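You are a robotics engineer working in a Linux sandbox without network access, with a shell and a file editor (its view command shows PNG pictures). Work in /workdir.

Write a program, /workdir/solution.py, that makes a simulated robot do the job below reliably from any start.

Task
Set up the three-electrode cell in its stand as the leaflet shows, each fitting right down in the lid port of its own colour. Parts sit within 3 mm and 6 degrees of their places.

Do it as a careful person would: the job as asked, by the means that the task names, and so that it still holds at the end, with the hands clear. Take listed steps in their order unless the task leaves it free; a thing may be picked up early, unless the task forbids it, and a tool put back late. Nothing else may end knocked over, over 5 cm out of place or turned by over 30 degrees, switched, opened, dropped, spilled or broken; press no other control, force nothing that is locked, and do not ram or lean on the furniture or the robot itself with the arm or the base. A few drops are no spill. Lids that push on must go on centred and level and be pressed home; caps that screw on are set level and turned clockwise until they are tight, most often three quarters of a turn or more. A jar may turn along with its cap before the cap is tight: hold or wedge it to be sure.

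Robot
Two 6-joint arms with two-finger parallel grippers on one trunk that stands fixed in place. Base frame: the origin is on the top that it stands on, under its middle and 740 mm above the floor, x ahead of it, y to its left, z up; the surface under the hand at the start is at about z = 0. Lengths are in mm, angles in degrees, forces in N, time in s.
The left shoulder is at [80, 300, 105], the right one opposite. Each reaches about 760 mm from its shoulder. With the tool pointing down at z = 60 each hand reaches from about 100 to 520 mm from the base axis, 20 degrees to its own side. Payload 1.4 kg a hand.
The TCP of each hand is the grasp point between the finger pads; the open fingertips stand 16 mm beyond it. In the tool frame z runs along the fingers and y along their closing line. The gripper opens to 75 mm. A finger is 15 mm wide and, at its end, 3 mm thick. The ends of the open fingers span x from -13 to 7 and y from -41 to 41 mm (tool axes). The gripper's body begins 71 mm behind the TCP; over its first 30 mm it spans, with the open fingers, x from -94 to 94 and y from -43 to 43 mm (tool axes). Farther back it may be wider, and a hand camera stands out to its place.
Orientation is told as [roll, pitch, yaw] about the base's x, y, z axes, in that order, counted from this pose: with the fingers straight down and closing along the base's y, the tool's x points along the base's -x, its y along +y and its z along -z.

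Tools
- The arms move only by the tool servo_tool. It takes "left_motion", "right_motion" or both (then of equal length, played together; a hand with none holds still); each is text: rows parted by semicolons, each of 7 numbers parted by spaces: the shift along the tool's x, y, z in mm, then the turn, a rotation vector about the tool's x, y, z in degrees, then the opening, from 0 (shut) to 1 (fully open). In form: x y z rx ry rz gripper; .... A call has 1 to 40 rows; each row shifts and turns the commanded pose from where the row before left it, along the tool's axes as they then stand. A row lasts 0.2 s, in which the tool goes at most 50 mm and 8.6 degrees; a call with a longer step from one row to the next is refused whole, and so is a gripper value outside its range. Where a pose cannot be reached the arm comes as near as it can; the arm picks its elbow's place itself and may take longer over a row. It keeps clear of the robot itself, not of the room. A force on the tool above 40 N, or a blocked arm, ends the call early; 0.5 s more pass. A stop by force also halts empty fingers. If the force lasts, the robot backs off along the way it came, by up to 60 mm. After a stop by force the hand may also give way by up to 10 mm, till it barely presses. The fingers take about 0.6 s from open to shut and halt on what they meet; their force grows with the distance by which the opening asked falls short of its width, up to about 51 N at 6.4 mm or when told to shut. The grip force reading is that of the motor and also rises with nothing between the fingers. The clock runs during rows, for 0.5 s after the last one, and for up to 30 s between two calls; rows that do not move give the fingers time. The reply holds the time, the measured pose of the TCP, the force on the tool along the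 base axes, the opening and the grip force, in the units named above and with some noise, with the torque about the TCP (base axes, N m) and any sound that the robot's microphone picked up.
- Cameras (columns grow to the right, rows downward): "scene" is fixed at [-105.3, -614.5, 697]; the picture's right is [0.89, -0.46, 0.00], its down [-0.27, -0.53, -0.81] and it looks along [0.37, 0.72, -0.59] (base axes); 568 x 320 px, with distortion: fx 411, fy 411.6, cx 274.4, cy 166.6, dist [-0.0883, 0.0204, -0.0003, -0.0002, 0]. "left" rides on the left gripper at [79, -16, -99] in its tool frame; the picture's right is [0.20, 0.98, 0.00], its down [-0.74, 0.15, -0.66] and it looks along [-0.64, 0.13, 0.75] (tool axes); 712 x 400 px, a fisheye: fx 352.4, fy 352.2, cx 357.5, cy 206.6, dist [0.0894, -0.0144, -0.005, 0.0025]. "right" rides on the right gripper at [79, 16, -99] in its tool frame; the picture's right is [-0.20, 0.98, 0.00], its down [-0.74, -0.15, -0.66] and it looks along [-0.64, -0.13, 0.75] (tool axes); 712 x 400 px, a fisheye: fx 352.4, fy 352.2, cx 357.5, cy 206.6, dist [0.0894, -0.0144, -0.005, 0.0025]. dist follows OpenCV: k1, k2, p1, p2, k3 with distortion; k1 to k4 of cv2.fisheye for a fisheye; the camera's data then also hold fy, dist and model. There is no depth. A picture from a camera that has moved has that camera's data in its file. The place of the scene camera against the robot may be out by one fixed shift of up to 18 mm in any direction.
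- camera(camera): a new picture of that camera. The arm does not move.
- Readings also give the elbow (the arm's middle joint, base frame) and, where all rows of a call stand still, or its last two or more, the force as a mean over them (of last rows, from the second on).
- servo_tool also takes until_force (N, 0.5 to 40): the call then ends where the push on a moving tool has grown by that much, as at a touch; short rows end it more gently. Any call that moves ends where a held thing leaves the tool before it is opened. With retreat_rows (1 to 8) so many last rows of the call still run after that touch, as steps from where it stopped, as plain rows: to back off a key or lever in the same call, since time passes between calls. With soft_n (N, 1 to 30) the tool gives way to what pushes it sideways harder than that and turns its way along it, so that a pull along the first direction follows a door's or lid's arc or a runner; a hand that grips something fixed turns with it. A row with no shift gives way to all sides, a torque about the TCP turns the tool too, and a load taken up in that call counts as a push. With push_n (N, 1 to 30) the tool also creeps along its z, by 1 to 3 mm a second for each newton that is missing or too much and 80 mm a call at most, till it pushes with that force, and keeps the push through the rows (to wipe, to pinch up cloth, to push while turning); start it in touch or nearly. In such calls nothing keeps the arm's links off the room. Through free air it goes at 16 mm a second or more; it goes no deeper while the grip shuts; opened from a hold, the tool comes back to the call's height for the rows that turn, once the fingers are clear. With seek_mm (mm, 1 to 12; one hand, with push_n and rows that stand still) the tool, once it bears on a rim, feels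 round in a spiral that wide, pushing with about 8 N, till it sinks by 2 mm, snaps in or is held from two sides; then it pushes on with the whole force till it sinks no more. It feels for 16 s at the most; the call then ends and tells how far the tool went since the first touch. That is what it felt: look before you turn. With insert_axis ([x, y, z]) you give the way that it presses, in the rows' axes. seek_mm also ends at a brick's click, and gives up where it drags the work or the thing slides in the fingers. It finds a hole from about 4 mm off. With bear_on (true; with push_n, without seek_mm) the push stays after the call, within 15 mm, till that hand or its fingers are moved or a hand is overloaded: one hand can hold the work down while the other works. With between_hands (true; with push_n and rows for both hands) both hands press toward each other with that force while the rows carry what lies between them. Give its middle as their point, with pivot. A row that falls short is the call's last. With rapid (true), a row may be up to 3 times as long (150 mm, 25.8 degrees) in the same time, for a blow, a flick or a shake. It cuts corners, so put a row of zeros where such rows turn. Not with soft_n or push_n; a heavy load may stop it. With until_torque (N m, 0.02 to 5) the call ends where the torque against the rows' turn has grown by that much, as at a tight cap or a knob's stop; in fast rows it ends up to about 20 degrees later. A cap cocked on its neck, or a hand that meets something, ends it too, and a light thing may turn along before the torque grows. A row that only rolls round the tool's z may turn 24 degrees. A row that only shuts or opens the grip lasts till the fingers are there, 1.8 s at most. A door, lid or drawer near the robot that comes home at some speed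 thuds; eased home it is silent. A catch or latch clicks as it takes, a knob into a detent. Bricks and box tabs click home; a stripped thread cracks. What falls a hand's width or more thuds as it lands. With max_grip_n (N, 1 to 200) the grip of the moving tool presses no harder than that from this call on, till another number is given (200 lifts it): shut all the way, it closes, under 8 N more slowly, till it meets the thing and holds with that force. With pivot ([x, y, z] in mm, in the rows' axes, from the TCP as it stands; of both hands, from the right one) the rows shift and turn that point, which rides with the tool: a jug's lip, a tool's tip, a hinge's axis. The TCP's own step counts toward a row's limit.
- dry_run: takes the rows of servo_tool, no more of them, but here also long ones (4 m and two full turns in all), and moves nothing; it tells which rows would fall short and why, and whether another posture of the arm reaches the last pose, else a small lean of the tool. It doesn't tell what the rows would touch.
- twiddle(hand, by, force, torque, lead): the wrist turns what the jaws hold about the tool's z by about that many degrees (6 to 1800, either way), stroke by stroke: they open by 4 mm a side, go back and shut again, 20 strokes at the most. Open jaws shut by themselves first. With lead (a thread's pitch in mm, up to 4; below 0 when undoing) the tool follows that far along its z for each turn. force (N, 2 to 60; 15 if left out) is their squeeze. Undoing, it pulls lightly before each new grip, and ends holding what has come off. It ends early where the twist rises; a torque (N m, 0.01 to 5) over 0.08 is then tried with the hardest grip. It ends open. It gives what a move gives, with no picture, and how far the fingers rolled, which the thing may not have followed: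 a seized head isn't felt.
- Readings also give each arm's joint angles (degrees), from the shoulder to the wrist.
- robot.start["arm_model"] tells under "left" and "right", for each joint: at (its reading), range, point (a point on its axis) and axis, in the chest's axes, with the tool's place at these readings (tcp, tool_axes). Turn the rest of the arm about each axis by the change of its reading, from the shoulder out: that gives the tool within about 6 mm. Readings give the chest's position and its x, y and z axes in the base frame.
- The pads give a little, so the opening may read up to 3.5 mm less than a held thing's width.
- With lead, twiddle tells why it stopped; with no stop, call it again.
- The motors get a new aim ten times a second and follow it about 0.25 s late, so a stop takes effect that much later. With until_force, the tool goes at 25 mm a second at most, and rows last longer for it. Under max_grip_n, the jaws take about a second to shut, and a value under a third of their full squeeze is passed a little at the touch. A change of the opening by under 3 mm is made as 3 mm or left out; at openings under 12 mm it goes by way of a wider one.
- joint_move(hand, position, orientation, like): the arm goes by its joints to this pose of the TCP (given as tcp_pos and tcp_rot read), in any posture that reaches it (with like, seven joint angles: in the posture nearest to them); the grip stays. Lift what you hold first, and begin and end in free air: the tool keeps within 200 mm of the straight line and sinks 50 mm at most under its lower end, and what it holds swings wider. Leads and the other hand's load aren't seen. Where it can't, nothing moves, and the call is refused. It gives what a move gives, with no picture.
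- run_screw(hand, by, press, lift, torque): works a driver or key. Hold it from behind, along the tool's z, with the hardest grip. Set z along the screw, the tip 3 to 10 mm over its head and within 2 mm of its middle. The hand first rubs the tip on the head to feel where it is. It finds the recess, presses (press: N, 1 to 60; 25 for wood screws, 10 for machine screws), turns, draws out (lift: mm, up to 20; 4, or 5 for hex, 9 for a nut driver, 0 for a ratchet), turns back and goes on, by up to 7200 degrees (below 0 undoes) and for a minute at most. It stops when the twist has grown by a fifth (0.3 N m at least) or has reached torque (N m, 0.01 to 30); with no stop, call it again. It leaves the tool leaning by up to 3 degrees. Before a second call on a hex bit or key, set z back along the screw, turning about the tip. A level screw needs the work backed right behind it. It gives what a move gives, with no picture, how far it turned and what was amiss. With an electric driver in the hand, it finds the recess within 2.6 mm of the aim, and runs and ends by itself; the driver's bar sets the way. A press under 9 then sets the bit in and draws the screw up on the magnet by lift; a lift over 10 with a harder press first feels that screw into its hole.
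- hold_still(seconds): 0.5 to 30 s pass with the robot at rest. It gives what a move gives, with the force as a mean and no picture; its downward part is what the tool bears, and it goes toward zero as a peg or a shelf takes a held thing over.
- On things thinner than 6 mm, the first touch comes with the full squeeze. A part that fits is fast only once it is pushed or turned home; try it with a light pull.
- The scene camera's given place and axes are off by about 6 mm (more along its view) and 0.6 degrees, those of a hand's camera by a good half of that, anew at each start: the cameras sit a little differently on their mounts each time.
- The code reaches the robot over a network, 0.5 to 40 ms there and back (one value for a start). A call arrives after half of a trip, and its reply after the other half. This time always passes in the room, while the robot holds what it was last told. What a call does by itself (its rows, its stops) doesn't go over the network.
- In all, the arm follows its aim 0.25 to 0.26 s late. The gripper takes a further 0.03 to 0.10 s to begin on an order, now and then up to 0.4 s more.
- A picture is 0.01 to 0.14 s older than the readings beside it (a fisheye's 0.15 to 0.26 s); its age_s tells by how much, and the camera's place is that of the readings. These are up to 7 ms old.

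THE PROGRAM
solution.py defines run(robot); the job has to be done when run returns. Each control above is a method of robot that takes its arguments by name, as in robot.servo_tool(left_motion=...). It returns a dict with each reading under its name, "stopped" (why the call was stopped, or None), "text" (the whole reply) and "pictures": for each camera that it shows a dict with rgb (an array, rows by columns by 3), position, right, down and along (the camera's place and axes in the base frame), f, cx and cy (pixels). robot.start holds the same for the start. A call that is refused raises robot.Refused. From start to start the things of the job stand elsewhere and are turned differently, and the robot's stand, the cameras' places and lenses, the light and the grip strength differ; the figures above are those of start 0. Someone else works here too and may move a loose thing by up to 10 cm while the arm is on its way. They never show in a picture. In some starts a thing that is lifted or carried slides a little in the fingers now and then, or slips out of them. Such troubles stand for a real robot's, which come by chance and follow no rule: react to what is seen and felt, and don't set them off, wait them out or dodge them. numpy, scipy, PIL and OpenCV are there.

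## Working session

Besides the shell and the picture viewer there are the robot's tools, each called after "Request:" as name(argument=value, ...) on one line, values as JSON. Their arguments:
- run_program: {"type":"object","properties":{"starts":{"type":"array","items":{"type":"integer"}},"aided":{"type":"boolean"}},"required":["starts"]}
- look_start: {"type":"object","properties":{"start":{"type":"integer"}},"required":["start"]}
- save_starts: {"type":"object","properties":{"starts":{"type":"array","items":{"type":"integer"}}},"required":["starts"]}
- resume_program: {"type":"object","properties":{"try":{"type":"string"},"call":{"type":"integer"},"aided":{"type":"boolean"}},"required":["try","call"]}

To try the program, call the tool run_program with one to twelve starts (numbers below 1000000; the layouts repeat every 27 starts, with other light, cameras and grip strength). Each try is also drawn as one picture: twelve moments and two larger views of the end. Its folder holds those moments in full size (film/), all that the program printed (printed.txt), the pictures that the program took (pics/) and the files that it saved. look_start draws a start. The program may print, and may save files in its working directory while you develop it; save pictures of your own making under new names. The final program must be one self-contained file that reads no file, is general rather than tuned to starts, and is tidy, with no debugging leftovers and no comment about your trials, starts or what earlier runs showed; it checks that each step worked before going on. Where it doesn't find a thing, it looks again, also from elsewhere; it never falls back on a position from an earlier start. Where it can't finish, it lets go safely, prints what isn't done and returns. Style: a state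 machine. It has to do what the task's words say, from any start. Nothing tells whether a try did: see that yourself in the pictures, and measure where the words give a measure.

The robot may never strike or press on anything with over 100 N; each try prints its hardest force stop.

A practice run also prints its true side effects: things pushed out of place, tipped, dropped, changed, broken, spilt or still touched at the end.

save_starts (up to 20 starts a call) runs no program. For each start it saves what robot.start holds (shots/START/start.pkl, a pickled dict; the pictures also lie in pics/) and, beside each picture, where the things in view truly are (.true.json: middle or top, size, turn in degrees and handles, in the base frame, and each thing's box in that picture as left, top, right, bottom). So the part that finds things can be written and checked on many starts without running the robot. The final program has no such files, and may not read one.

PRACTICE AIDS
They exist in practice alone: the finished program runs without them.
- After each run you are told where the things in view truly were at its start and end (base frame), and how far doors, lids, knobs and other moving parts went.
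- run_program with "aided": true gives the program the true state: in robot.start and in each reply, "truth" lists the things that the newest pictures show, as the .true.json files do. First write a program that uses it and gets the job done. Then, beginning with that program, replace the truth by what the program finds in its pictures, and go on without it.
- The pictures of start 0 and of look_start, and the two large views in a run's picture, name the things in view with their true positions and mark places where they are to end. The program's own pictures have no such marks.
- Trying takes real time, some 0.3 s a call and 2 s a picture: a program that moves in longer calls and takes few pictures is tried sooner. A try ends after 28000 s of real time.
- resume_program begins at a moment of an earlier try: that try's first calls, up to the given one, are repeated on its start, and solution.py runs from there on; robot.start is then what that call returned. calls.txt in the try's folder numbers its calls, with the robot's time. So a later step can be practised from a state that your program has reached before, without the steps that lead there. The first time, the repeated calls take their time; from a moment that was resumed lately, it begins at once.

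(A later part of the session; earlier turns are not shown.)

```bash
cd /workdir; cat src/80_job.py
```

```text
# ---------------------------------------------------------------- the job

OVERHEAD = 190  # The height from which a hand first looks down on a part.
HOVER = 4  # How far over its seat the tip of a part is centred.
PATIENCE = 12  # After so many setbacks with one part, the job is given up.


def note(*words): #DEV
    print(*words) #DEV


class Job:
    """The state machine. Each state is a method that returns the next one; Trouble leads to recover."""

    def __init__(self, robot):
        left, right = self.arms = Arm(robot, "left"), Arm(robot, "right")
        left.other, right.other = right, left
        self.model = Model(self.arms)
        self.things = self.model.things
        self.eyes = Eyes(robot, self.model)
        self.plan = Planner(robot, self.model, self.eyes)
        self.places = {name: (self.things[part.parent], part.seat) for name, part in PARTS.items()}
        self.slots = {name: (self.things["rack"], shift([x, 0, RACK_TOP])) for name, x in SLOTS.items()}
        for name, slot in self.slots.items():
            self.model.put(self.things[name], *slot, IN_HOLE)
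        self.todo, self.setbacks, self.inspections = list(PARTS), 0, 0
        self.name = self.origin = self.goal = self.arm = self.hold = self.height = self.rise = self.twist = None

    def run(self, state):
        while state:
            note("--", state.__name__, self.name) #DEV
            try:
                state = state() if self.setbacks < PATIENCE + 8 else self.finish()
            except (Trouble, ValueError) as trouble:
                print("Setback: %s." % trouble)
                self.setbacks += 1
                state = self.recover
        print("Not done: %s." % ", ".join(self.todo) if self.todo else "The cell is set up.")

    # ---- helpers

    @property
    def thing(self):
        return self.things[self.name]

    @property
    def part(self):
        return PARTS[self.name]

    @property
    def parking(self):
        """Whether the part is on its way to somewhere else than its place."""
        return self.goal is not self.places[self.name]

    def parking_place(self):
        """The part's slot in the rack, or else a free spot on the table."""
        return self.slots.get(self.name) or (None, self.plan.free_spot(self.name, self.place(self.name)))

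    def goals(self):
        """Where to take the part, best first: to its place, to a parking place or, if it lies on its side, to where it
        lies so that it can be stood up."""
        W, places = self.model.pose(self.thing), [self.places[self.name], self.parking_place()]
        yield from places[:1] if self.thing.parent is self.things["rack"] else places
        for yaw in range(0, 360, 30) if lying(W) and self.thing.parent is None else ():
            spot = self.plan.free_spot(self.name, self.place(self.name))
            spot = spot @ turn(2, yaw * RAD) @ shift(W[:3, 3] * [-1, -1, 0]) @ W
            if any(self.plan.grip(self.name, spot, *place) for place in places):
                yield None, spot

    def place(self, name):
        """The pose in which a part belongs at the end."""
        parent, local = self.places[name]
        return self.model.pose(parent) @ local

    def seat(self, name, x=None):
        """The pose that a part is bound for: its place or, for the present part, its goal."""
        parent, local = self.goal if name == self.name else self.places[name]
        return self.model.pose(parent, x) @ local

    def lid_astray(self):
        """How far the lid is shifted (x, y) and turned from its place over the stand, and that place."""
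        place = self.model.pose(self.things["stand"]) @ PARTS["cell"].seat @ self.places["lid"][1]
        M = inv(place) @ self.model.pose(self.things["lid"])
        return M[:2, 3], yaw_of(M), place

    def in_hand(self):
        """The part's pose in the tool frame."""
        return inv(self.arm.hand()) @ self.model.pose(self.thing)

    def offset(self, name):
        """Where a part's tip is from where it belongs, in the axes of its seat, and the covariance of that."""
        def tip(x):
            M = inv(self.seat(name, x)) @ self.model.pose(self.things[name], x)
            return shift(apply(M, [tip_of(name)])[..., 0, :] - tip_of(name))

        M, spread = self.model.expect(tip)
        return M[:3, 3], spread[:3, :3]

    def lean(self, name):
        """By how many degrees a part leans in its seat."""
        return lean_of(inv(self.seat(name)) @ self.model.pose(self.things[name])) / RAD

    def travel(self, arm, q, level=None):
        """Takes an arm to a posture by a free way, first clearing the other arm out of it if need be."""
        if arm.spare(q) < 0:
            raise Trouble("the %s arm cannot reach there" % arm.side)
        if not self.model.children(arm.other):
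            path = self.plan.room(arm, others=[]).route(arm.q, q, level)
            self.give_way(arm.other, path[::max(1, len(path) // 6)][::-1], q)
        path = self.plan.room(arm).route(arm.q, q, level)
        arm.follow(path, 200 if level is None else 120)

    def give_way(self, arm, *postures):
        """Moves an idle arm aside if it is near the other arm in one of these postures."""
        room = self.plan.room(arm, others=np.vstack(postures))
        if room.apart(arm.q[None])[0] < 35:
            rests = np.array([self.rest(arm, side * RAD) for side in (0, 25, 50, 75)])
            goal = rests[np.argmax(np.minimum(room.clearance(rests), 25) + np.minimum(room.apart(rests), 60))]
            arm.follow(self.plan.room(arm).route(arm.q, goal), 200)

    @staticmethod
    def rest(arm, outward, radius=200, tilt=20):
        """A folded posture high over the table, turned outward from straight ahead."""
        yaw = -arm.mirror * outward
        return arm.ik(hand_pose(arm.base + [radius * np.cos(yaw), radius * np.sin(yaw), 215], yaw, tilt * RAD))

    def visit(self, arm, postures):
        """Takes an arm to the first of the postures that it has a free way to."""
        for q in postures:
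            with suppress(Trouble):
                return arm.follow(self.plan.room(arm).route(arm.q, q), 200)

    def search(self, names):
        """Looks over the table from ever new places until the named things are found."""
        for _ in range(14):
            missing = [name for name in names if self.things[name].lost]
            blind = [arm for arm in self.arms if not self.eyes.oriented(arm)]
            if not missing and not blind:
                return
            weights = sum(self.eyes.unseen[name] for name in missing or ["stand"])
            arms = [arm for arm in self.arms if not self.model.children(arm)]
            if blind and not self.things["stand"].lost:
                arms = blind[:1]
                weights = 1.0 * (norm(self.eyes.spots - self.model.pose(self.things["stand"])[:3, 3]) < 90)
            fallen = any(self.things[name].fell for name in missing)
            options = {arm: self.plan.overviews(arm, weights, fallen) for arm in arms}
            arm = max(arms, key=lambda a: options[a][0][0] if options[a] else -1)
            self.visit(arm, [q for _, q in options[arm]])
            self.eyes.look(arm)
        missing = [name for name in names if self.things[name].lost]
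        if missing:
            self.setbacks += 3
            raise Trouble("the %s is not to be found" % " and the ".join(missing))

    def lose(self, thing):
        """Marks a thing on the table as gone from its place, so that it is sought, first of all near there."""
        thing.lost = True
        self.eyes.unseen[thing.name] = 1 / (1 + (norm(self.eyes.spots - self.model.pose(thing)[:3, 3]) / 120) ** 4)
        raise Trouble("the %s is not where it was" % thing.name)

    def examine(self, arm, points):
        """Has an arm look at some points from close by."""
        self.visit(arm, self.plan.closeups(arm, [arm.other.q] * 2, points, np.eye(3), None))
        return self.eyes.look(arm)

    def watch(self, postures, again=False):
        """Has the idle arm look at the part and its seat from where that tells most, keeping clear of the working
        arm in the postures. With again, it looks from where it is."""
        watcher, seat = self.arm.other, self.seat(self.name)
        if not again:
            mouth = tip_of(self.name) + [0, 0, self.part.depth]
            middle = inv(self.part.seat)[:2, 3]
            points = apply(seat, np.vstack([mouth + np.outer([4, 10, 20, self.part.depth + 8], UP),
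                                            circle(22 if self.name in PORTS else 38, mouth[2] + 1, 6, middle)]))
            if self.name == "lid" and not self.parking:
                points = np.vstack([points, apply(self.seat("cell"), circle(45, 10, 4))])
            R = seat[:3, :3]
            spread = np.linalg.inv(np.linalg.inv(R @ self.offset(self.name)[1] @ R.T) + np.eye(3) / 2 ** 2)
            self.visit(watcher, self.plan.closeups(watcher, postures, points, spread, self.thing))
        return self.eyes.look(watcher)

    def over_seat(self, height, steer=False):
        """The tool's pose that holds the part upright and so high above its seat. With steer, a fitting that is in
        its port takes the lid back to its place, going a little beyond for the play between them."""
        seat = self.seat(self.name)
        if steer and self.name in PORTS and not self.parking:
            moved, turned, place = self.lid_astray()
            place = place @ upright(*np.clip(-moved / 3, -0.4, 0.4), 0, np.clip(-turned / 2, -1.5 * RAD, 1.5 * RAD))
            seat[:2, 3] = (place @ self.part.seat)[:2, 3]
        return seat @ shift(height * np.round(seat[2, :3])) @ self.twist @ inv(self.in_hand())

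    def column(self):
        """The working arm's postures high over the seat, just over it and in it."""
        return self.arm.solve(np.array([self.over_seat(height) for height in (self.rise, self.part.depth, 0)]))

    def run_in(self, beyond=0):
        """A stroke that ends with the part's tip just over its seat, or goes on so far."""
        tip = apply(self.in_hand(), [tip_of(self.name)])[0]
        self.arm.stroke(self.over_seat(self.part.depth + HOVER), tip, -UP, beyond)

    def disturb(self):
        """Allows for the play of the cell and of the parts in their seats, after one of them was touched."""
        for name, play in dict(cell=doubt(0.4, 0.4, 0, 0.3, 0.3, 0), lid=doubt(0.3, 0.3, 0.05, 0.2, 0.2, 2)).items():
            if name not in self.todo:
                self.model.loosen(self.things[name], play)
        for name in self.model.children(self.things["lid"]):
            self.model.loosen(self.things[name], doubt(0.15, 0.15, 0, 0.7, 0.7, 0))

    def raise_hand(self, arm, least):
        """Takes a hand straight up by at least so much, and on until it is clear, as far as the arm reaches."""
        heights = np.arange(least % 5, 150, 5)
        poses = shift(np.outer(heights, UP)) @ arm.hand()
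        postures = arm.solve(poses)
        reachable = np.minimum.accumulate(arm.spare(postures)) > min(arm.spare(arm.q), 1) - 0.5
        clear = self.plan.room(arm, others=[]).clearance(postures)
        merit = np.minimum(heights - least, 0) + np.minimum(clear, 12) - heights / 1000
        if reachable.any():
            arm.slide(poses[np.argmax(merit[reachable])], 45)

    def sink_hand(self, arm):
        """Takes a hand straight down until it or its load is about to touch something."""
        poses = shift(np.outer(np.arange(0, 300, 3), -UP)) @ arm.hand()
        free = self.plan.room(arm).clearance(arm.solve(poses)) > 0
        arm.slide(poses[max(np.argmin(free) - 1, 0)], 30, free=False)

    def read_label(self):
        """Finds out which long side of the stand has the label, and so which way round the lid goes."""
        stand = self.model.pose(self.things["stand"])[:3, 3]
        for arm in sorted(self.arms, key=lambda arm: norm(arm.base - stand)) * 3:
            if abs(self.eyes.label) < 1:
                self.visit(arm, [*self.plan.label_views(arm), self.rest(arm, 25 * RAD)])
                self.eyes.look(arm)
        note("label", self.eyes.label) #DEV
        self.places["lid"] = self.things["cell"], PARTS["lid"].seat @ turn(2, np.pi * (self.eyes.label < 0))

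    def take_hold(self, hold):
        """Supposes that the jaws have centred the part, which had the pose hold in them, and set it square."""
        centre = shift([0, 0, self.height])
        askew = unsmall(hold @ inv(self.hold))
        hold = hold @ centre
        hold[1, 3], hold[:3, :3] = 0, (turn(1, askew[4]) @ self.hold)[:3, :3]
        pivot = shift(hold[:3, 3])
        hold = hold @ inv(centre)
        spread = spread_about(inv(hold) @ pivot, np.array([1.2, 0.25, 1.2, 0.5, 1.2, 0.5])) + doubt(0, 0, 0, 0, 0, 2)
        self.model.put(self.thing, self.arm, hold, spread)

    def set_down(self):
        """Supposes that the part rests on its seat, or somewhat higher, until pictures tell."""
        parent, local = self.goal
        self.thing.fell = lying(local)
        if parent is None:
            pose = local @ self.twist if self.name == "lid" else local
            self.model.put(self.thing, None, pose, resting(local, NUDGED))
        else:
            self.model.put(self.thing, parent, local, doubt(0.5, 0.5, 3, 0.7, 0.7, 4 * (self.name == "lid")))

    def sits(self, name):
        """Whether a part is right down in its seat and, where that is its business, the lid is not turned."""
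        offset = self.offset(name)[0]
        note("sits", name, offset.round(2), "lean %.1f lid %.1f" % (self.lean(name), self.lid_astray()[1] / RAD), self.lid_astray()[0].round(1)) #DEV
        turned = name in ("lid", "blue") and abs(self.lid_astray()[1]) >= 4.5 * RAD
        return offset[2] < 2 and self.lean(name) < 4 and not turned

    def holding(self):
        """Whether the jaws stand as wide as the part."""
        return abs(self.arm.width - self.part.width + 1) < 4

    # ---- states

    def survey(self):
        """Folds both arms up and finds the stand, the parts and the leaflet."""
        for arm in self.arms:
            arm.opening = 0
            outward = -arm.mirror * arm.q[0]
            arm.follow(np.vstack([np.linspace(arm.q, self.rest(arm, outward, 300), 20),
                                  np.linspace(self.rest(arm, outward, 300), self.rest(arm, outward), 20)]), 150)
        for outward in (-40, 10, -15, -65):
            for arm in self.arms:
                missing = any(self.things[name].lost for name in FOUND) or not self.eyes.oriented(arm)
                if self.eyes.leaflet_score < 0.82 or missing and outward in (-40, 10):
                    self.visit(arm, [self.rest(arm, outward * RAD, 190, 16)])
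                    self.eyes.look(arm)
        self.search(FOUND)
        return self.choose

    def choose(self):
        """Takes up the next part and decides how to grip it. If no grip gets it to its place, it is parked first."""
        if not self.todo:
            return self.inspect
        if self.setbacks >= PATIENCE:
            return self.finish
        self.name = self.todo[0]
        self.search({"stand", self.thing.root().name})
        if self.name == "lid":
            self.read_label()
        for self.goal in self.goals():
            grip = self.plan.grip(self.name, self.model.pose(self.thing), *self.goal)
            if grip:
                break
        else:
            self.setbacks += 3
            raise Trouble("no hand can carry the %s to its place" % self.name)
        self.setbacks += self.parking
        self.arm, self.hold, self.height, self.rise = grip
        note(self.arm.side, "tilt %.0f rise %.0f" % (180 - lean_of(self.hold) / RAD, self.rise)) #DEV
        return self.approach

    def approach(self):
        """Brings the open hand up to the part, checking from above and from close by that it is still there."""
        arm, was, seen = self.arm, self.model.pose(self.thing), {}
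        arm.opening = self.part.openings[0] / OPEN
        low = stand_off(self.name)
        high = OVERHEAD - (was @ inv(self.hold))[2, 3]
        for lifts in np.arange(high, low + 25, -15), [low]:
            grip = self.model.pose(self.thing) @ inv(self.hold)
            postures = arm.solve(shift(np.outer(lifts, UP)) @ grip)
            postures = postures[arm.spare(postures) > 1]
            if len(postures):
                self.give_way(arm.other, arm.solve(np.array([grip, shift([0, 0, self.rise]) @ grip])))
                self.travel(arm, postures[0])
                seen = self.eyes.look(arm)
                moved = unsmall(inv(was) @ self.model.pose(self.thing)) / UNITS
                if norm(moved[:3]) > 12 or (self.name != "cell" and abs(moved[5]) > 8):
                    self.setbacks += 1
                    return self.choose
        self.plan.tried.append(self.hold)
        if seen.get(self.name):
            return self.grasp
        if self.thing.parent is None or not seen.get(self.thing.root().name):
            self.lose(self.thing.root())
        self.setbacks += 1
        return self.retrieve

    def grasp(self):
        """Slides the jaws round the part, centres them and shuts them."""
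        arm, part = self.arm, self.part
        grip = self.model.pose(self.thing) @ inv(self.hold)
        point = apply(self.hold, [(0, 0, self.height)])
        arm.slide(grip, 45)
        for attempt in range(5):
            miss = apply(inv(arm.hand()) @ grip, point)[0] - point[0]
            note("grip miss", miss.round(1)) #DEV
            if abs(miss[1]) < (0.9 if self.name in PORTS else 1.5) and norm(miss) < 2.2 + 0.4 * attempt:
                break
            if attempt and norm(miss) > 9:
                raise Trouble("something is in the way of the jaws")
            arm.stroke(grip, point[0], -UP)
        hold, under = self.in_hand(), self.thing.parent
        self.origin = under, inv(self.model.pose(under)) @ self.model.pose(self.thing)
        arm.grip(0, part.force)
        note("width", arm.width, arm.reply[arm.side + "_grasp_force"]) #DEV
        if not self.holding():
            raise Trouble("the jaws did not shut on the %s" % self.name)
        if under:
            self.model.loosen(self.thing.root(), doubt(0.7, 0.7, 0, 0, 0, 0.4))
        self.take_hold(hold)
        return self.lift

    def lift(self):
        """Draws the part straight up and checks that it came along."""
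        self.arm.slide(shift([0, 0, self.rise]) @ self.arm.hand(), 40)
        if not self.holding():
            raise Trouble("the %s slipped out of the jaws" % self.name)
        return self.carry

    def carry(self):
        """Brings the part over its seat and checks there that both are as thought. If it cannot be set down there as it
        is held, it goes to a parking place or back to where it came from."""
        arm = self.arm
        if not self.parking:
            self.search(["stand"])
        for self.goal in self.goal, self.parking_place(), self.origin:
            self.plan.open_up(self.model.pose(self.thing)[:3, 3], self.seat(self.name)[:3, 3])
            self.twist, self.rise = self.plan.setting(arm, self.name, self.seat(self.name), self.goal[0])
            if self.twist is not None:
                break
            self.setbacks += 1
        else:
            self.sink_hand(arm)
            return self.retrieve
        was, column = self.seat(self.name), self.column()
        self.give_way(arm.other, column)
        self.travel(arm, column[0], arm.hand())
        if not self.holding():
            raise Trouble("the %s slipped out of the jaws" % self.name)
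        self.model.loosen(self.thing, self.model.slack(self.thing) / 10)
        seen = self.eyes.look(arm)
        seen.update({name: True for name, shown in self.watch(column).items() if shown})
        if not (self.parking or seen.get("stand") or seen.get(self.part.parent)):
            self.lose(self.things["stand"])
        if norm((self.seat(self.name) - was)[:3, 3]) > 12:
            self.setbacks += 1
            return self.carry
        if not (self.parking or seen.get(self.name)):
            raise Trouble("the %s does not show in the jaws" % self.name)
        return self.align if self.goal[0] else self.lower

    def align(self):
        """Lowers the part to just over its seat and centres it there, seen from two sides."""
        arm, leeway = self.arm, 1.3 if self.name == "cell" else 1
        arm.slide(self.over_seat(self.part.depth + HOVER + 3), 40)
        self.watch(None, again=True)
        mouth = apply(self.seat(self.name), [tip_of(self.name) + self.part.depth * UP])
        if self.plan.lens(arm).shows(self.model.eye(arm), mouth, 5, 480)[0]:
            self.eyes.look(arm)
        for _ in range(2):
            spread = self.offset(self.name)[1]
            note("offset", self.offset(self.name)[0].round(2), np.sqrt(np.diag(spread)).round(2), "lean %.1f" % self.lean(self.name)) #DEV
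            if spread[0, 0] + spread[1, 1] < (0.5 * leeway) ** 2:
                break
            self.watch(self.column())
        for _ in range(3):
            for _ in range(3):
                self.run_in()
                note("   stroke", self.offset(self.name)[0].round(2), "lean %.1f" % self.lean(self.name)) #DEV
                offset = self.offset(self.name)[0]
                if norm(offset[:2]) < 0.8 * leeway or offset[2] < self.part.depth - 2:
                    break
            self.watch(None, again=True)
            offset = self.offset(self.name)[0]
            note("offset", offset.round(2), "lean %.1f" % self.lean(self.name)) #DEV
            if offset[2] < self.part.depth - 2.5 and norm(offset[:2]) < 2:
                return self.lower
            if norm(offset[:2]) < 1.1 * leeway and self.lean(self.name) < 2:
                break
        return self.enter

    def enter(self):
        """Runs the part into the mouth of its seat and checks that it has gone in."""
        self.run_in(HOVER + 7.4)
        note("entered", self.offset(self.name)[0].round(2), self.arm.force) #DEV
        self.model.loosen(self.thing, self.model.slack(self.thing) / 4)
        self.disturb()
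        self.watch(None, again=True)
        offset = self.offset(self.name)[0]
        note("seen", offset.round(2), "lean %.1f" % self.lean(self.name)) #DEV
        if offset[2] > self.part.depth - 3 or not self.holding():
            raise Trouble("the %s did not go in" % self.name)
        return self.lower

    def lower(self):
        """Lowers the part all the way, and again if it stays high or has left the lid out of place."""
        for attempt in range(4):
            if attempt or self.offset(self.name)[0][2] > 20:
                self.arm.slide(self.over_seat(min(12, self.part.depth - 4), True), 30, free=False)
                note("down", self.offset(self.name)[0].round(2), self.arm.force) #DEV
            self.arm.slide(self.over_seat(-min(attempt, 2), True), 25, free=False)
            note("down", self.offset(self.name)[0].round(2), self.arm.force) #DEV
            self.disturb()
            self.watch(None, again=True)
            moved, turned, _ = self.lid_astray()
            astray = norm(moved) > 1.4 if self.name == "green" else self.name != "cell" and abs(turned) > 2.6 * RAD
            note("seen", self.offset(self.name)[0].round(2), "lean %.1f lid %.1f" % (self.lean(self.name), turned / RAD), moved.round(1)) #DEV
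            if self.offset(self.name)[0][2] < 2.5 and (self.parking or not astray):
                break
        return self.release

    def release(self):
        """Opens the jaws and draws the hand straight up."""
        self.arm.grip(self.part.openings[1])
        self.set_down()
        self.raise_hand(self.arm, stand_off(self.name))
        self.disturb()
        return self.choose if self.parking else self.check

    def check(self):
        """Looks whether the part sits right down in its seat, and if it seems not to, again from elsewhere."""
        seen = self.eyes.look(self.arm).get(self.name)
        for attempt in range(3):
            if attempt:
                self.set_down()
            seen = self.watch([self.arm.q] * 2, again=not attempt).get(self.name) or seen and not attempt
            if seen and self.sits(self.name):
                self.todo.remove(self.name)
                self.setbacks, self.plan.tried = 0, []
                return self.choose
        raise Trouble("the %s does not sit right" % self.name)

    def inspect(self):
        """Looks over the finished cell, from several sides if need be. Fittings that are amiss are put in once more."""
        self.inspections += 1
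        amiss = list(PARTS)[1:]
        for arm in self.arms * 2:
            if amiss:
                for name in amiss:
                    self.model.loosen(self.things[name], doubt(0, 0, 1.5, 0, 0, 0))
                seen = self.examine(arm, apply(self.seat("lid"), circle(22, LID_TOP, 6)))
                amiss = [name for name in amiss if seen.get(name) is False or not self.sits(name)]
        note("amiss", amiss) #DEV
        self.todo = amiss
        return self.choose if amiss and "lid" not in amiss and self.inspections < 2 else self.finish

    def recover(self):
        """Gets the hand clear after a setback and goes back to the step that makes up for it."""
        if self.arm is None:
            return self.survey if self.setbacks < PATIENCE / 2 else self.finish
        if self.thing.parent is not self.arm:
            self.arm.grip(max(self.arm.width, self.part.openings[1]))
            self.raise_hand(self.arm, 25)
            return self.choose
        if not self.holding():
            return self.retrieve
        if not self.parking and (self.setbacks % 5 == 0 or self.setbacks >= PATIENCE):
            self.goal = self.parking_place()
        self.raise_hand(self.arm, 15)
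        return self.carry

    def retrieve(self):
        """Looks for a missing part in its slot and at its seat. If it is at neither, it is sought on the table."""
        arm, thing = self.arm, self.thing
        below = upright(*self.model.pose(thing)[:2, 3], 0, 0)
        self.model.put(thing, None, below, NUDGED)
        thing.lost = True
        with suppress(Trouble):
            arm.grip(self.part.openings[0])
            self.raise_hand(arm, 25)
        for self.goal in filter(None, (self.slots.get(self.name), self.places[self.name])):
            for watcher in arm, arm.other:
                self.set_down()
                points = apply(self.seat(self.name), circle(8, self.part.grips[0][0], 4))
                seen = self.examine(watcher, points).get(self.name)
                if seen:
                    return self.choose if self.parking else self.check
                if self.eyes.find_perched(self.eyes.view, thing):
                    return self.choose
                if seen is False:
                    break
        self.model.put(thing, None, below, NUDGED)
        thing.fell = True
        self.lose(thing)

    def finish(self):
        """Puts down what is still held and folds both arms up, clear of everything."""
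        for arm in self.arms:
            if self.model.children(arm):
                with suppress(Trouble, ValueError):
                    self.sink_hand(arm)
                with suppress(Trouble, ValueError):
                    arm.grip(self.part.openings[0])
                    self.thing.lost = True
                    self.raise_hand(arm, stand_off(self.name))
            with suppress(Trouble, ValueError):
                self.visit(arm, [self.rest(arm, side * RAD) for side in (25, 0, 50)])


def run(robot):
    job = Job(robot)
    job.run(job.survey)
```

```bash
cd /workdir; cat src/45_shapes.py src/50_fit.py
```

```text
# ---------------------------------------------------------------- what the things look like

# How an edge shows: the mix of red, green and blue that is greater on its inner side. LINE is a thin light line, and
# ROD a shaft of any colour that has like edges on both sides. The rest are looks of areas only: the BARE table, METAL,
# anything PALE whatever its tint, and a DOT on something pale.
LIGHT, DARK, RED, GREEN, BLUE, YELLOW, GLASS, LINE, ROD, BARE, METAL, PALE, DOT = range(13)
MIX = np.array([[0.33, 0.4, 0.27], [-0.33, -0.4, -0.27], [0.6, -0.5, -0.3], [-0.6, 0.7, -0.5], [-0.7, -0.2, 0.6],
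                [0.45, 0.3, -0.75], [0.9, 0.9, -0.8], [0.6, 0.8, 0.5], [0, 0, 0]], np.float32)
ROD_RADIUS, BEVEL = 2.95, 0.2


class Shape:
    """A thing as edge samples to fit, solids that hide them, stances to find it in, and blocks (middle along y,
    half length, half width, rounding, top) to keep clear of."""

    def __init__(self):
        self.samples, self.sides, self.tubes, self.boxes, self.stances, self.blocks = [], [], [], [], [], []

    def stands(self, spots, yaws=range(0, 360, 8), poses=(np.eye(4),)):
        """A way to rest on the table: groups of spots of one look, to be tried at the yaws, and the poses that the
        thing may have among them."""
        self.stances.append((spots, yaws, poses))

    def lies(self, look, length, r, lean, ways=2):
        """Lying on its side, in one of so many ways round; so much of its length has the look."""
        along = np.linspace(-0.4, 0.4, 5) * length
        spots = [(look, [(x, y, r) for x in along for y in (-0.4 * r, 0.4 * r)]),
                 (BARE, [(x, y, r) for x in along for y in (-1.4 * r - 5, 1.4 * r + 5)])]
        poses = upright(0, 0, r, np.arange(ways) * 2 * np.pi / ways) @ turn(1, lean * RAD) @ shift([0, 0, -length / 2])
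        self.stands(spots, range(0, 180, 8), poses)

    def add(self, points, along, out, faces, look, outline):
        """An outline shows where just one of its two faces does, any other edge where both do."""
        n = len(points)
        self.samples.append(np.hstack([np.broadcast_to(v, (n, 3)) for v in (points, along, out, *faces)]
                                      + [np.tile([look, outline], (n, 1))]))

    def ring(self, centre, r, look, n, wall=0, cap=1, outline=False, inward=False):
        """A level circle between a cap that faces up or down and a wall that faces out, in or (0) is not there."""
        a = (np.arange(n) + 0.3) * 2 * np.pi / n
        out = np.c_[np.cos(a), np.sin(a), 0 * a]
        side = wall * out if wall else cap * UP
        self.add(centre + r * out, np.cross(UP, out), side + cap * UP if outline else -out if inward else out,
                 (side, side if look == LINE else cap * UP), look, outline)

    def cylinder(self, r, low, high, look, step, rims=(-1, 1), solid=True):
        n = int(np.clip(2 * np.pi * r / step, 10, 72))
        for cap in rims:
            self.ring([0, 0, high - BEVEL if cap > 0 else low + BEVEL], r - BEVEL, look, n, 1, cap, True)
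        self.sides += [(r, z, look) for z in np.linspace(low + 1.5, high - 1.5, int((high - low) / step + 0.01))]
        if solid:
            self.tubes.append((r, 0, low, high, look))

    def box(self, low, high, look, step):
        low, high = np.array(low, float), np.array(high, float)
        self.boxes.append((low, high))
        for i in range(3):
            e, f, g = np.roll(np.eye(3), -i, 0)
            t = np.linspace(low[i] + 3, high[i] - 3, int((high[i] - low[i]) / step + 0.01))
            for a, b in ((-1, -1), (-1, 1), (1, -1), (1, 1)):
                at = (low + high) / 2 * (1 - e) + (high - low) / 2 * (a * f + b * g)
                if i < 2:
                    self.add(at + t[:, None] * e, e, a * f + b * g, (a * f, b * g), look, True)

    def edges(self, eye):
        """All samples as (point, tangent, outward, look), and which of them show from eye."""
        E = np.vstack(self.samples)
        sight = unit(eye - E[:, :3])
        one, two = (E[:, 9:12] * sight).sum(1), (E[:, 12:15] * sight).sum(1)
        outline = (one * two < 0) & (np.minimum(abs(one), abs(two)) > 0.03)
        shows = np.where(E[:, 16] > 0, outline, (one > 0.1) & (two > 0.1))
        E = E[:, np.r_[:9, 15]]
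        if self.sides:
            r, z, look = np.array(self.sides * 2).T
            grazing = np.arccos(np.minimum(r / (norm(eye[:2]) + 1e-6), 1))
            a = np.arctan2(eye[1], eye[0]) + np.repeat([1, -1], len(self.sides)) * grazing
            out = np.c_[np.cos(a), np.sin(a), 0 * a]
            E = np.vstack([E, np.c_[r[:, None] * out + z[:, None] * UP, 0 * out + UP, out, look]])
            shows = np.r_[shows, norm(eye[:2]) > r + 2]
        shows &= ~self.hides(E[:, :3], eye, -0.6, range(GLASS))
        coloured = (E[:, 9] >= RED) & (E[:, 9] <= YELLOW)
        shows &= ~(coloured & self.hides(E[:, :3], E[:, :3] + 30 * unit(E[:, :3] - eye), -0.6, range(RED, GLASS)))
        return E, shows

    def hides(self, points, eye, grow, looks=range(BARE)):
        """Which points lie behind the solids of these looks, grown by so many mm, when seen from eye."""
        d = eye - points + 1e-9
        hidden = np.zeros(len(points), bool)
        for r, bore, low, high, look in self.tubes:
            if look in looks:
                t = np.sort([(low - grow - points[:, 2]) / d[:, 2], (high + grow - points[:, 2]) / d[:, 2]], 0)
                t0, t1 = np.maximum(t[0], 0), np.minimum(t[1], 1)
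                nearest = np.clip(-(points[:, :2] * d[:, :2]).sum(1) / (d[:, :2] ** 2).sum(1), t0, t1)
                off = [norm(points[:, :2] + k[:, None] * d[:, :2]) for k in (nearest, t0, t1)]
                hidden |= (t1 > t0) & (off[0] < r + grow) & (np.maximum(off[1], off[2]) > bore - grow * (bore > 0))
        for low, high in self.boxes if LIGHT in looks else []:
            t = np.sort([(low - grow - points) / d, (high + grow - points) / d], 0)
            hidden |= np.minimum(t[1].min(1), 1) > np.maximum(t[0].max(1), 0)
        return hidden


def circle(r, z, n, at=(0, 0)):
    a = (np.arange(n) + 0.5) * 2 * np.pi / n
    return np.c_[at[0] + r * np.cos(a), at[1] + r * np.sin(a), z + 0 * a]


def mirrored(points):
    """Points together with their mirror images in x and in y."""
    return np.unique([(x * i, y * j, z) for x, y, z in points for i in (-1, 1) for j in (-1, 1)], axis=0)


# The fittings in the leaflet's order: their ports on the lid, their slots along the rack, their looks, and their
# lengths above and below the collar.
PORTS = dict(black=(0, -17.5), yellow=(0, 17.5), red=(-17.5, 0), blue=(17.5, 0), green=(0, 0))
SLOTS = dict(black=0, yellow=80, red=-80, blue=40, green=-40)
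LOOKS = dict(black=DARK, yellow=YELLOW, red=RED, blue=BLUE, green=GREEN)
HEAD_TOP = dict(black=15, yellow=30, red=44, blue=58, green=72)
SHAFT = dict(black=17, yellow=62, red=62, blue=62, green=62)
RACK_TOP, LID_TOP = 78, 20


def stand_shape():
    s = Shape()
    s.ring([0, 0, 35], 36.83, LIGHT, 64, 1, 1, True)
    s.ring([0, 0, 33.4], 29, LIGHT, 64, -1, 1, True)
    s.ring([0, 0, 15.5], 36.83, LIGHT, 64, 1)
    s.ring([0, 0, 15.5], 29, LIGHT, 64, -1, inward=True)
    for screw in mirrored([(58, 43, 15.75)]):
        s.ring(screw, 2.86, LIGHT, 8)
    s.box([-69.8, -54.8, 4.05], [69.8, 54.8, 14.33], DARK, 6)
    s.tubes += [(36.83, 29, 15.5, 33.4, LIGHT), (36.83, 30.6, 15.5, 35, LIGHT)]
    s.stands([(LIGHT, circle(33, 35, 14)), (DARK, mirrored([(64, 49, 15), (64, 20, 15), (45, 49, 15), (20, 50, 15)])),
              (BARE, mirrored([(80, 45, 5), (80, 15, 5), (60, 65, 5), (25, 65, 5)]))],
             poses=turn(2, np.arange(0, 180, 36) * RAD))
    s.blocks = [(0, 70, 55, 0, 16), (0, 0, 0, 37, 35)]
    return s


def lid_shape():
    s = Shape()
    s.cylinder(29.5, 9.4, LID_TOP, LIGHT, 3)
    s.tubes.append((25.5, 0, 0, 9.4, LIGHT))
    for name, at in PORTS.items():
        s.ring([*at, LID_TOP], 7.93, LOOKS[name], 20)
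        s.ring([*at, LID_TOP], 4.46, LOOKS[name], 12, inward=True)
    s.stands([(PALE, np.vstack([circle(22, LID_TOP, 4), circle(26, LID_TOP, 8)])),
              (DOT, np.vstack([circle(4, LID_TOP, 3, at) for at in PORTS.values()])), (BARE, circle(42, 10, 8))],
             range(0, 90, 8), turn(2, np.arange(0, 360, 90) * RAD))
    s.blocks = [(0, 0, 0, 29.5, LID_TOP)]
    return s


def cell_shape(standing=True):
    """When it lies on its side, only its outline and its graduation show well."""
    s = Shape()
    s.cylinder(28.5, 0, 70, GLASS, 3, (-1,) if standing else (-1, 1), False)
    s.tubes.append((27.5, 26, 1, 68, GLASS))
    if standing:
        s.ring([0, 0, 69.3], 28.3, GLASS, 56)
        s.ring([0, 0, 69.3], 25.9, GLASS, 56, inward=True)
        s.ring([0, 0, 3.7], 25.25, GLASS, 48)
    for z in (29.2, 39.2, 49.2):
        s.ring([0, 0, z], 28.6, LINE, 56, 1)
    s.stands([(GLASS, circle(20, 4, 10)), (GLASS, circle(22, 40, 8)), (GLASS, circle(26, 69, 10)),
              (BARE, circle(35, 0, 16))], [0])
    s.lies(GLASS, 70, 28.5, 90, 12)
    s.blocks = [(0, 0, 0, 28.5, 70)]
    return s


def rack_shape():
    s = Shape()
    s.boxes = np.array([[(-115, -35, 0), (115, 35, 8)], [(-105, -15, 62), (105, 15, RACK_TOP)],
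                        [(-105, -15, 0), (-95, 15, 62)], [(95, -15, 0), (105, 15, 62)]], float)
    s.stands([(METAL, mirrored([(98, 8, RACK_TOP), (60, 8, RACK_TOP), (20, 8, RACK_TOP)])),
              (BARE, mirrored([(100, 50, 0), (40, 50, 0), (128, 20, 0)]))], range(0, 360, 3))
    s.blocks = [(0, 115, 35, 0, 8), (0, 105, 15, 0, RACK_TOP)]
    return s


def leaflet_shape():
    """Its origin is the middle of its lower edge; the sheet leans back along y."""
    s = Shape()
    s.stands([(LIGHT, [(x, 6, 10) for x in np.linspace(-160, 160, 9)]),
              (LIGHT, [(x, 0.55 * z, z) for x in (-200, -70, 70, 200) for z in (10, 60, 120, 180)]),
              (DARK, [(x, 0.55 * z, z) for x in (140, 193) for z in (35, 55, 75)]),
              (BARE, [(x, -14, 0) for x in np.linspace(-200, 200, 11)]),
              (BARE, [(x, y, 0) for x in (-226, 226) for y in (-5, 5)])], range(-170, -10, 3))
    steps = 0, 8, 20, 36, 60, 95, 135, 180, 225, 270
    s.blocks = [(97 + 0.27 * z, 230, 97 - 0.27 * z, 3 + z / 90, top) for z, top in zip(steps, steps[1:])]
    return s


def fitting_shape(name):
    """Its origin is under its collar, where it rests on the rack or the lid."""
    s, top, look = Shape(), HEAD_TOP[name], LOOKS[name]
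    s.lies(look, top, 6, 88.5)
    if name == "black":
        s.cylinder(6, 0, top, DARK, 1.5)
        s.cylinder(3, -SHAFT[name], 0, DARK, 1.5, (-1,))
        s.stands([(DARK, [(0, 0, z) for z in (8, 20, 25, 30)]), (BARE, circle(15, 25, 8))],
                 [0], [shift(SHAFT[name] * UP)])
        s.blocks = [(0, 0, 0, 6, top)]
        return s
    s.cylinder(5.2, 0, 3.5, look, 1.5, (-1,))
    s.cylinder(4, 3.5, top - 20, look, 2, ())
    s.cylinder(6, top - 20, top, look, 1.5)
    if name == "green":
        s.cylinder(ROD_RADIUS, -SHAFT[name], 0, DARK, 2, (-1,))
    else:
        s.cylinder(ROD_RADIUS, (16 if name == "red" else 2) - SHAFT[name], -2, ROD, 3, (), False)
    s.blocks = [(0, 0, 0, 6, top), (0, 0, 0, 2, top + 8)]
    return s


def fingers_shape(width):
    s = Shape()
    for side in (-1, 1):
        corners = np.array([[-28.5, 0, -14], [-5.5, 0, 16], [6.7, 0, 16], [6.7, 2.8, 16], [7.6, 4.95, 0]])
        corners = (corners + [0, width / 2, 0]) * [1, side, 1]
        outward = [0, -side, 0], [0, -side, 0], [1, 0, 1], [0, side, 0]
        for a, b, n, out in zip(corners, corners[1:], (14, 6, 2, 10), outward):
            s.add(np.linspace(a, b, n + 2)[1:-1], unit(b - a), out, ([1, 0, -1],) * 2, DARK, False)
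    return s


SHAPES = dict(stand=stand_shape(), lid=lid_shape(), rack=rack_shape(),
              **{name: fitting_shape(name) for name in list(PORTS)[::-1]},
              cell=cell_shape(), leaflet=leaflet_shape())
LYING_SHAPES = {**SHAPES, "cell": cell_shape(standing=False)}


# ---------------------------------------------------------------- fitting a shape to a picture

def trace(view, M, E):
    """Edge samples in the picture: pixels, outward normals, and how the pixels move with a small pose after M."""
    X = apply(M, E[:, :3])
    uv = view.lens.pixel(X)
    J = np.stack([(view.lens.pixel(X + 0.01 * axis) - uv) / 0.01 for axis in M[:3, :3].T], -1)
    along, out = (np.einsum("nij,nj->ni", J, E[:, k:k + 3]) for k in (3, 6))
    normal = unit(along[:, ::-1] * [1, -1])
    normal *= np.where((normal * out).sum(1) < 0, -1, 1)[:, None]
    return uv, normal, np.concatenate([J, np.cross(E[:, None, :3], J)], -1)


def find_edges(view, uv, normal, looks, reach, gauge):
    """Along each normal, the offset and strength of the likeliest edge within reach pixels; rods are gauge wide."""
    def section(middle):
        at = middle[:, None, None] + s[:, None, None] * normal[:, None, None]
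        at = at + np.linspace(-1, 1, 5)[:, None] * along[:, None, None]
        at = at.reshape(len(uv), -1, 2).astype(np.float32)
        colours = cv2.remap(view.image, at, None, cv2.INTER_CUBIC, borderMode=cv2.BORDER_REPLICATE)
        return colours.reshape(len(uv), -1, 5, 3).mean(2)

    s = np.arange(-np.ceil(reach.max()) - 2, np.ceil(reach.max()) + 2.1, 0.5)
    along = normal[:, ::-1] * [1, -1] * np.where(looks == ROD, 4, 1.2)[:, None]
    cut = section(uv)
    level = np.einsum("nsc,nc->ns", cut, MIX[looks])
    ridge, step = level[:, 3:-3] - (level[:, :-6] + level[:, 6:]) / 2, level[:, 2:-4] - level[:, 4:-2]
    strength = np.where((looks == LINE)[:, None], ridge, step)
    if ROD in looks:
        other = section(uv - gauge[:, None] * normal)
        one, two = cut[:, 2:-4] - cut[:, 4:-2], other[:, 4:-2] - other[:, 2:-4]
        alike = (one * two).sum(-1) / (np.maximum(norm(one), norm(two)) + 1e-6)
        strength = np.where((looks == ROD)[:, None], np.sqrt(np.maximum(alike, 0) * (norm(one) + norm(two))), strength)
    before, here, after = strength[:, :-2], strength[:, 1:-1], strength[:, 2:]
    s = s[4:-4] / reach[:, None]
    merit = np.where((here >= before) & (here > after) & (np.abs(s) <= 1), np.minimum(here, 25) * np.exp(-s * s), 0)
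    at = np.arange(len(uv)), merit.argmax(1)
    a, b, c = before[at], here[at], after[at]
    return s[at] * reach + 0.25 * (a - c) / np.minimum(a - 2 * b + c, -1e-6), np.where(merit[at] > 0, b, 0)


def root(S):
    """A square root of a covariance."""
    values, vectors = np.linalg.eigh((S + S.T) / 2)
    return vectors * np.sqrt(np.maximum(values, 1e-14))


def rough_fit(view, M, E, spread):
    """The small pose after M, within the covariance spread, that best lays the samples on edges of their look."""
    E = E[E[:, 9] < LINE]
    E = E[::len(E) // 120 + 1]
    uv, normal, J = trace(view, M, E)
    L, looks = root(spread), E[:, 9].astype(int)
    moves = (J @ L).reshape(-1, 6) / np.sqrt(len(E))
    _, sizes, ways = np.linalg.svd(moves, full_matrices=False)
    weight = (normal[:, :, None] * -MIX[looks][:, None]).reshape(-1, 6).astype(np.float32)
    typical = np.where(looks == GLASS, 8, 25)
    best, width = np.zeros((1, 6)), np.full(6, 1.3)
    for blur in (6, 3, 3, 1.5, 1.5, 1):
        if blur > 1.5 and sizes[0] * width[0] < blur:
            continue
        n = 2500 if len(best) == 1 and sizes[0] > 4 else 700
        z = np.vstack([best, best[RNG.integers(0, len(best), n)] + RNG.normal(0, 1, (n, 6)) * width @ ways])
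        at = np.clip(np.rint(uv + np.einsum("nij,kj->kni", J @ L, z)).astype(int), 0, view.lens.size - 1)
        slopes = view.slope(blur).reshape(-1, 6)[at[..., 1] * view.lens.size[0] + at[..., 0]]
        slope = np.einsum("kni,ni->kn", slopes, weight)
        score = np.tanh(slope / typical).mean(1) - 0.004 * (z * z).sum(1)
        best = z[np.argsort(-score)[:12]]
        width = np.minimum(0.6, 0.45 * blur / (sizes + 1e-9))
    return L @ best[0]


class Fit:
    """A shape's pose in the camera's frame, fitted to the edges from a guess with the covariance spread.

    good tells which of the samples in sight lie on an edge, and support is their share. information and pull give the
    cost of a further small pose d as d.information.d / 2 - pull.d, from the edges alone.
    """

    def __init__(self, view, shape, guess, spread, in_sight=None):
        self.view, self.shape, self.in_sight = view, shape, in_sight
        self.M, self.support, self.surprise = guess, 0.0, np.inf
        self.looks = self.good = np.zeros(0, bool)
        E = self.samples()
        self.count = (E[:, 9] < LINE).sum()
        if self.count < 12:
            return
        d = rough_fit(view, guess, E, spread)
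        prior = np.eye(6 + len(MIX)) / 0.25 ** 2
        prior[:6, :6] = np.linalg.inv(spread + np.diag([1e-4] * 3 + [1e-9] * 3))
        for reach in (4, 3, 2.5, 2, 1.5):
            self.M = guess @ small(d)
            if reach in (4, 2.5):
                E = self.samples()
            if (E[:, 9] < LINE).sum() < 8:
                return
            uv, normal, J = trace(view, self.M, E)
            looks = E[:, 9].astype(int)
            J = np.einsum("ni,nij->nj", normal, J)
            gauge = 2 * ROD_RADIUS * (J[:, :3] * E[:, 6:9]).sum(1)
            offset, strength = find_edges(view, uv, normal, looks, np.where(looks == ROD, 1.5, 1) * reach, gauge)
            # Blur makes all edges of one look seem a little swollen or shrunk; that is fitted along with the pose.
            J = np.c_[J, np.eye(len(MIX))[looks]]
            step, far = np.zeros(len(prior)), np.r_[d, np.zeros(len(MIX))]
            variance = 0.25 ** 2 + (2.0 / (strength + 1e-3)) ** 2
            for _ in range(3):
                miss = offset - J @ step
                weight = (strength > 2) / variance / (1 + miss ** 2 / (variance + (0.25 * reach) ** 2)) ** 2
                weight *= min(1, 50 / len(E))
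                A = J.T @ (J * weight[:, None])
                step += np.linalg.solve(A + prior, J.T @ (weight * miss) - prior @ (far + step))
            d = unsmall(small(d) @ small(step[:6]))
        self.M, miss = guess @ small(d), offset - J @ step
        self.information = A[:6, :6] - A[:6, 6:] @ np.linalg.solve(A[6:, 6:] + prior[6:, 6:], A[6:, :6])
        self.pull = J[:, :6].T @ (weight * miss)
        self.looks, self.good = looks, (np.abs(miss) < 0.9) & (strength > np.where(looks < GLASS, 6, 3))
        self.support = self.good[looks != ROD].mean()
        self.surprise = d @ prior[:6, :6] @ d
        self.E, self.found, self.normal, self.weight, self.miss, self.strength = E, uv + offset[:, None] * normal, normal, weight, miss, strength #DEV

    def backing(self, *looks, otherwise=0):
        """The support among the samples of some looks; if they are few, the missing ones count as otherwise."""
        good = self.good[np.isin(self.looks, looks)]
        return np.r_[good, np.full(max(20 - len(good), 0), otherwise)].mean()

    def samples(self):
        """The shape's edge samples that are in sight."""
        E, shows = self.shape.edges(inv(self.M)[:3, 3])
        X = apply(self.M, E[:, :3])
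        facing = shows.sum()
        shows &= self.view.lens.usable(self.view.lens.pixel(X))
        if self.in_sight:
            shows[shows] = self.in_sight(X[shows])
        self.share = shows.sum() / max(facing, 1)
        self.index = np.flatnonzero(shows) #DEV
        return E[shows]


def candidates(views, spots, yaws, low, high, step, unseen=0.15):
    """Upright poses on the table between two corners where the spots have their looks, as (score, pose), best first.
    Each view is a lens, its pose, its likenesses and its hidden pixels; a spot that none shows scores as unseen."""
    rim = int(max(norm(np.array(points)[:, :2]).max() for _, points in spots) / step) + 2
    size = ((np.array(high) - low) / step).astype(int) + 1
    grid = low + step * np.mgrid[-rim:size[0] + rim, -rim:size[1] + rim].transpose(1, 2, 0)
    planes = {}
    for look, z in {(look, p[2]) for look, points in spots for p in points}:
        total, weights = 1e-3 * unseen, 1e-3
        for lens, eye, maps, hidden in views:
            X = apply(inv(eye), np.dstack([grid, np.full(grid.shape[:2], z)]))
            uv = lens.pixel(X).astype(np.float32)
            weight = cv2.remap(np.float32(~hidden), uv, None, cv2.INTER_NEAREST) * np.float32(400 / norm(X)) ** 2
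            total, weights = total + weight / 255 * cv2.remap(maps[look], uv, None, cv2.INTER_LINEAR), weights + weight
        planes[look, z] = total / weights
    best, best_yaw = np.zeros(size, np.float32), np.zeros(size)
    for yaw in yaws:
        score = 1
        for look, points in spots:
            cells = np.rint(apply(turn(2, yaw * RAD), points)[:, :2] / step).astype(int) + rim
            hits = sum(planes[look, p[2]][i:i + size[0], j:j + size[1]] for p, (i, j) in zip(points, cells))
            score = score * (hits / len(points) + 0.03)
        best_yaw[score > best] = yaw * RAD
        best = np.maximum(best, score)
    peaks = np.argwhere((best == cv2.dilate(best, np.ones((11, 11)))) & (best > 0.25 ** len(spots)))
    peaks = sorted(map(tuple, peaks), key=lambda k: -best[k])[:5]
    return [(best[k] ** (1 / len(spots)), upright(*(low + step * np.array(k)), 0, best_yaw[k])) for k in peaks]
```

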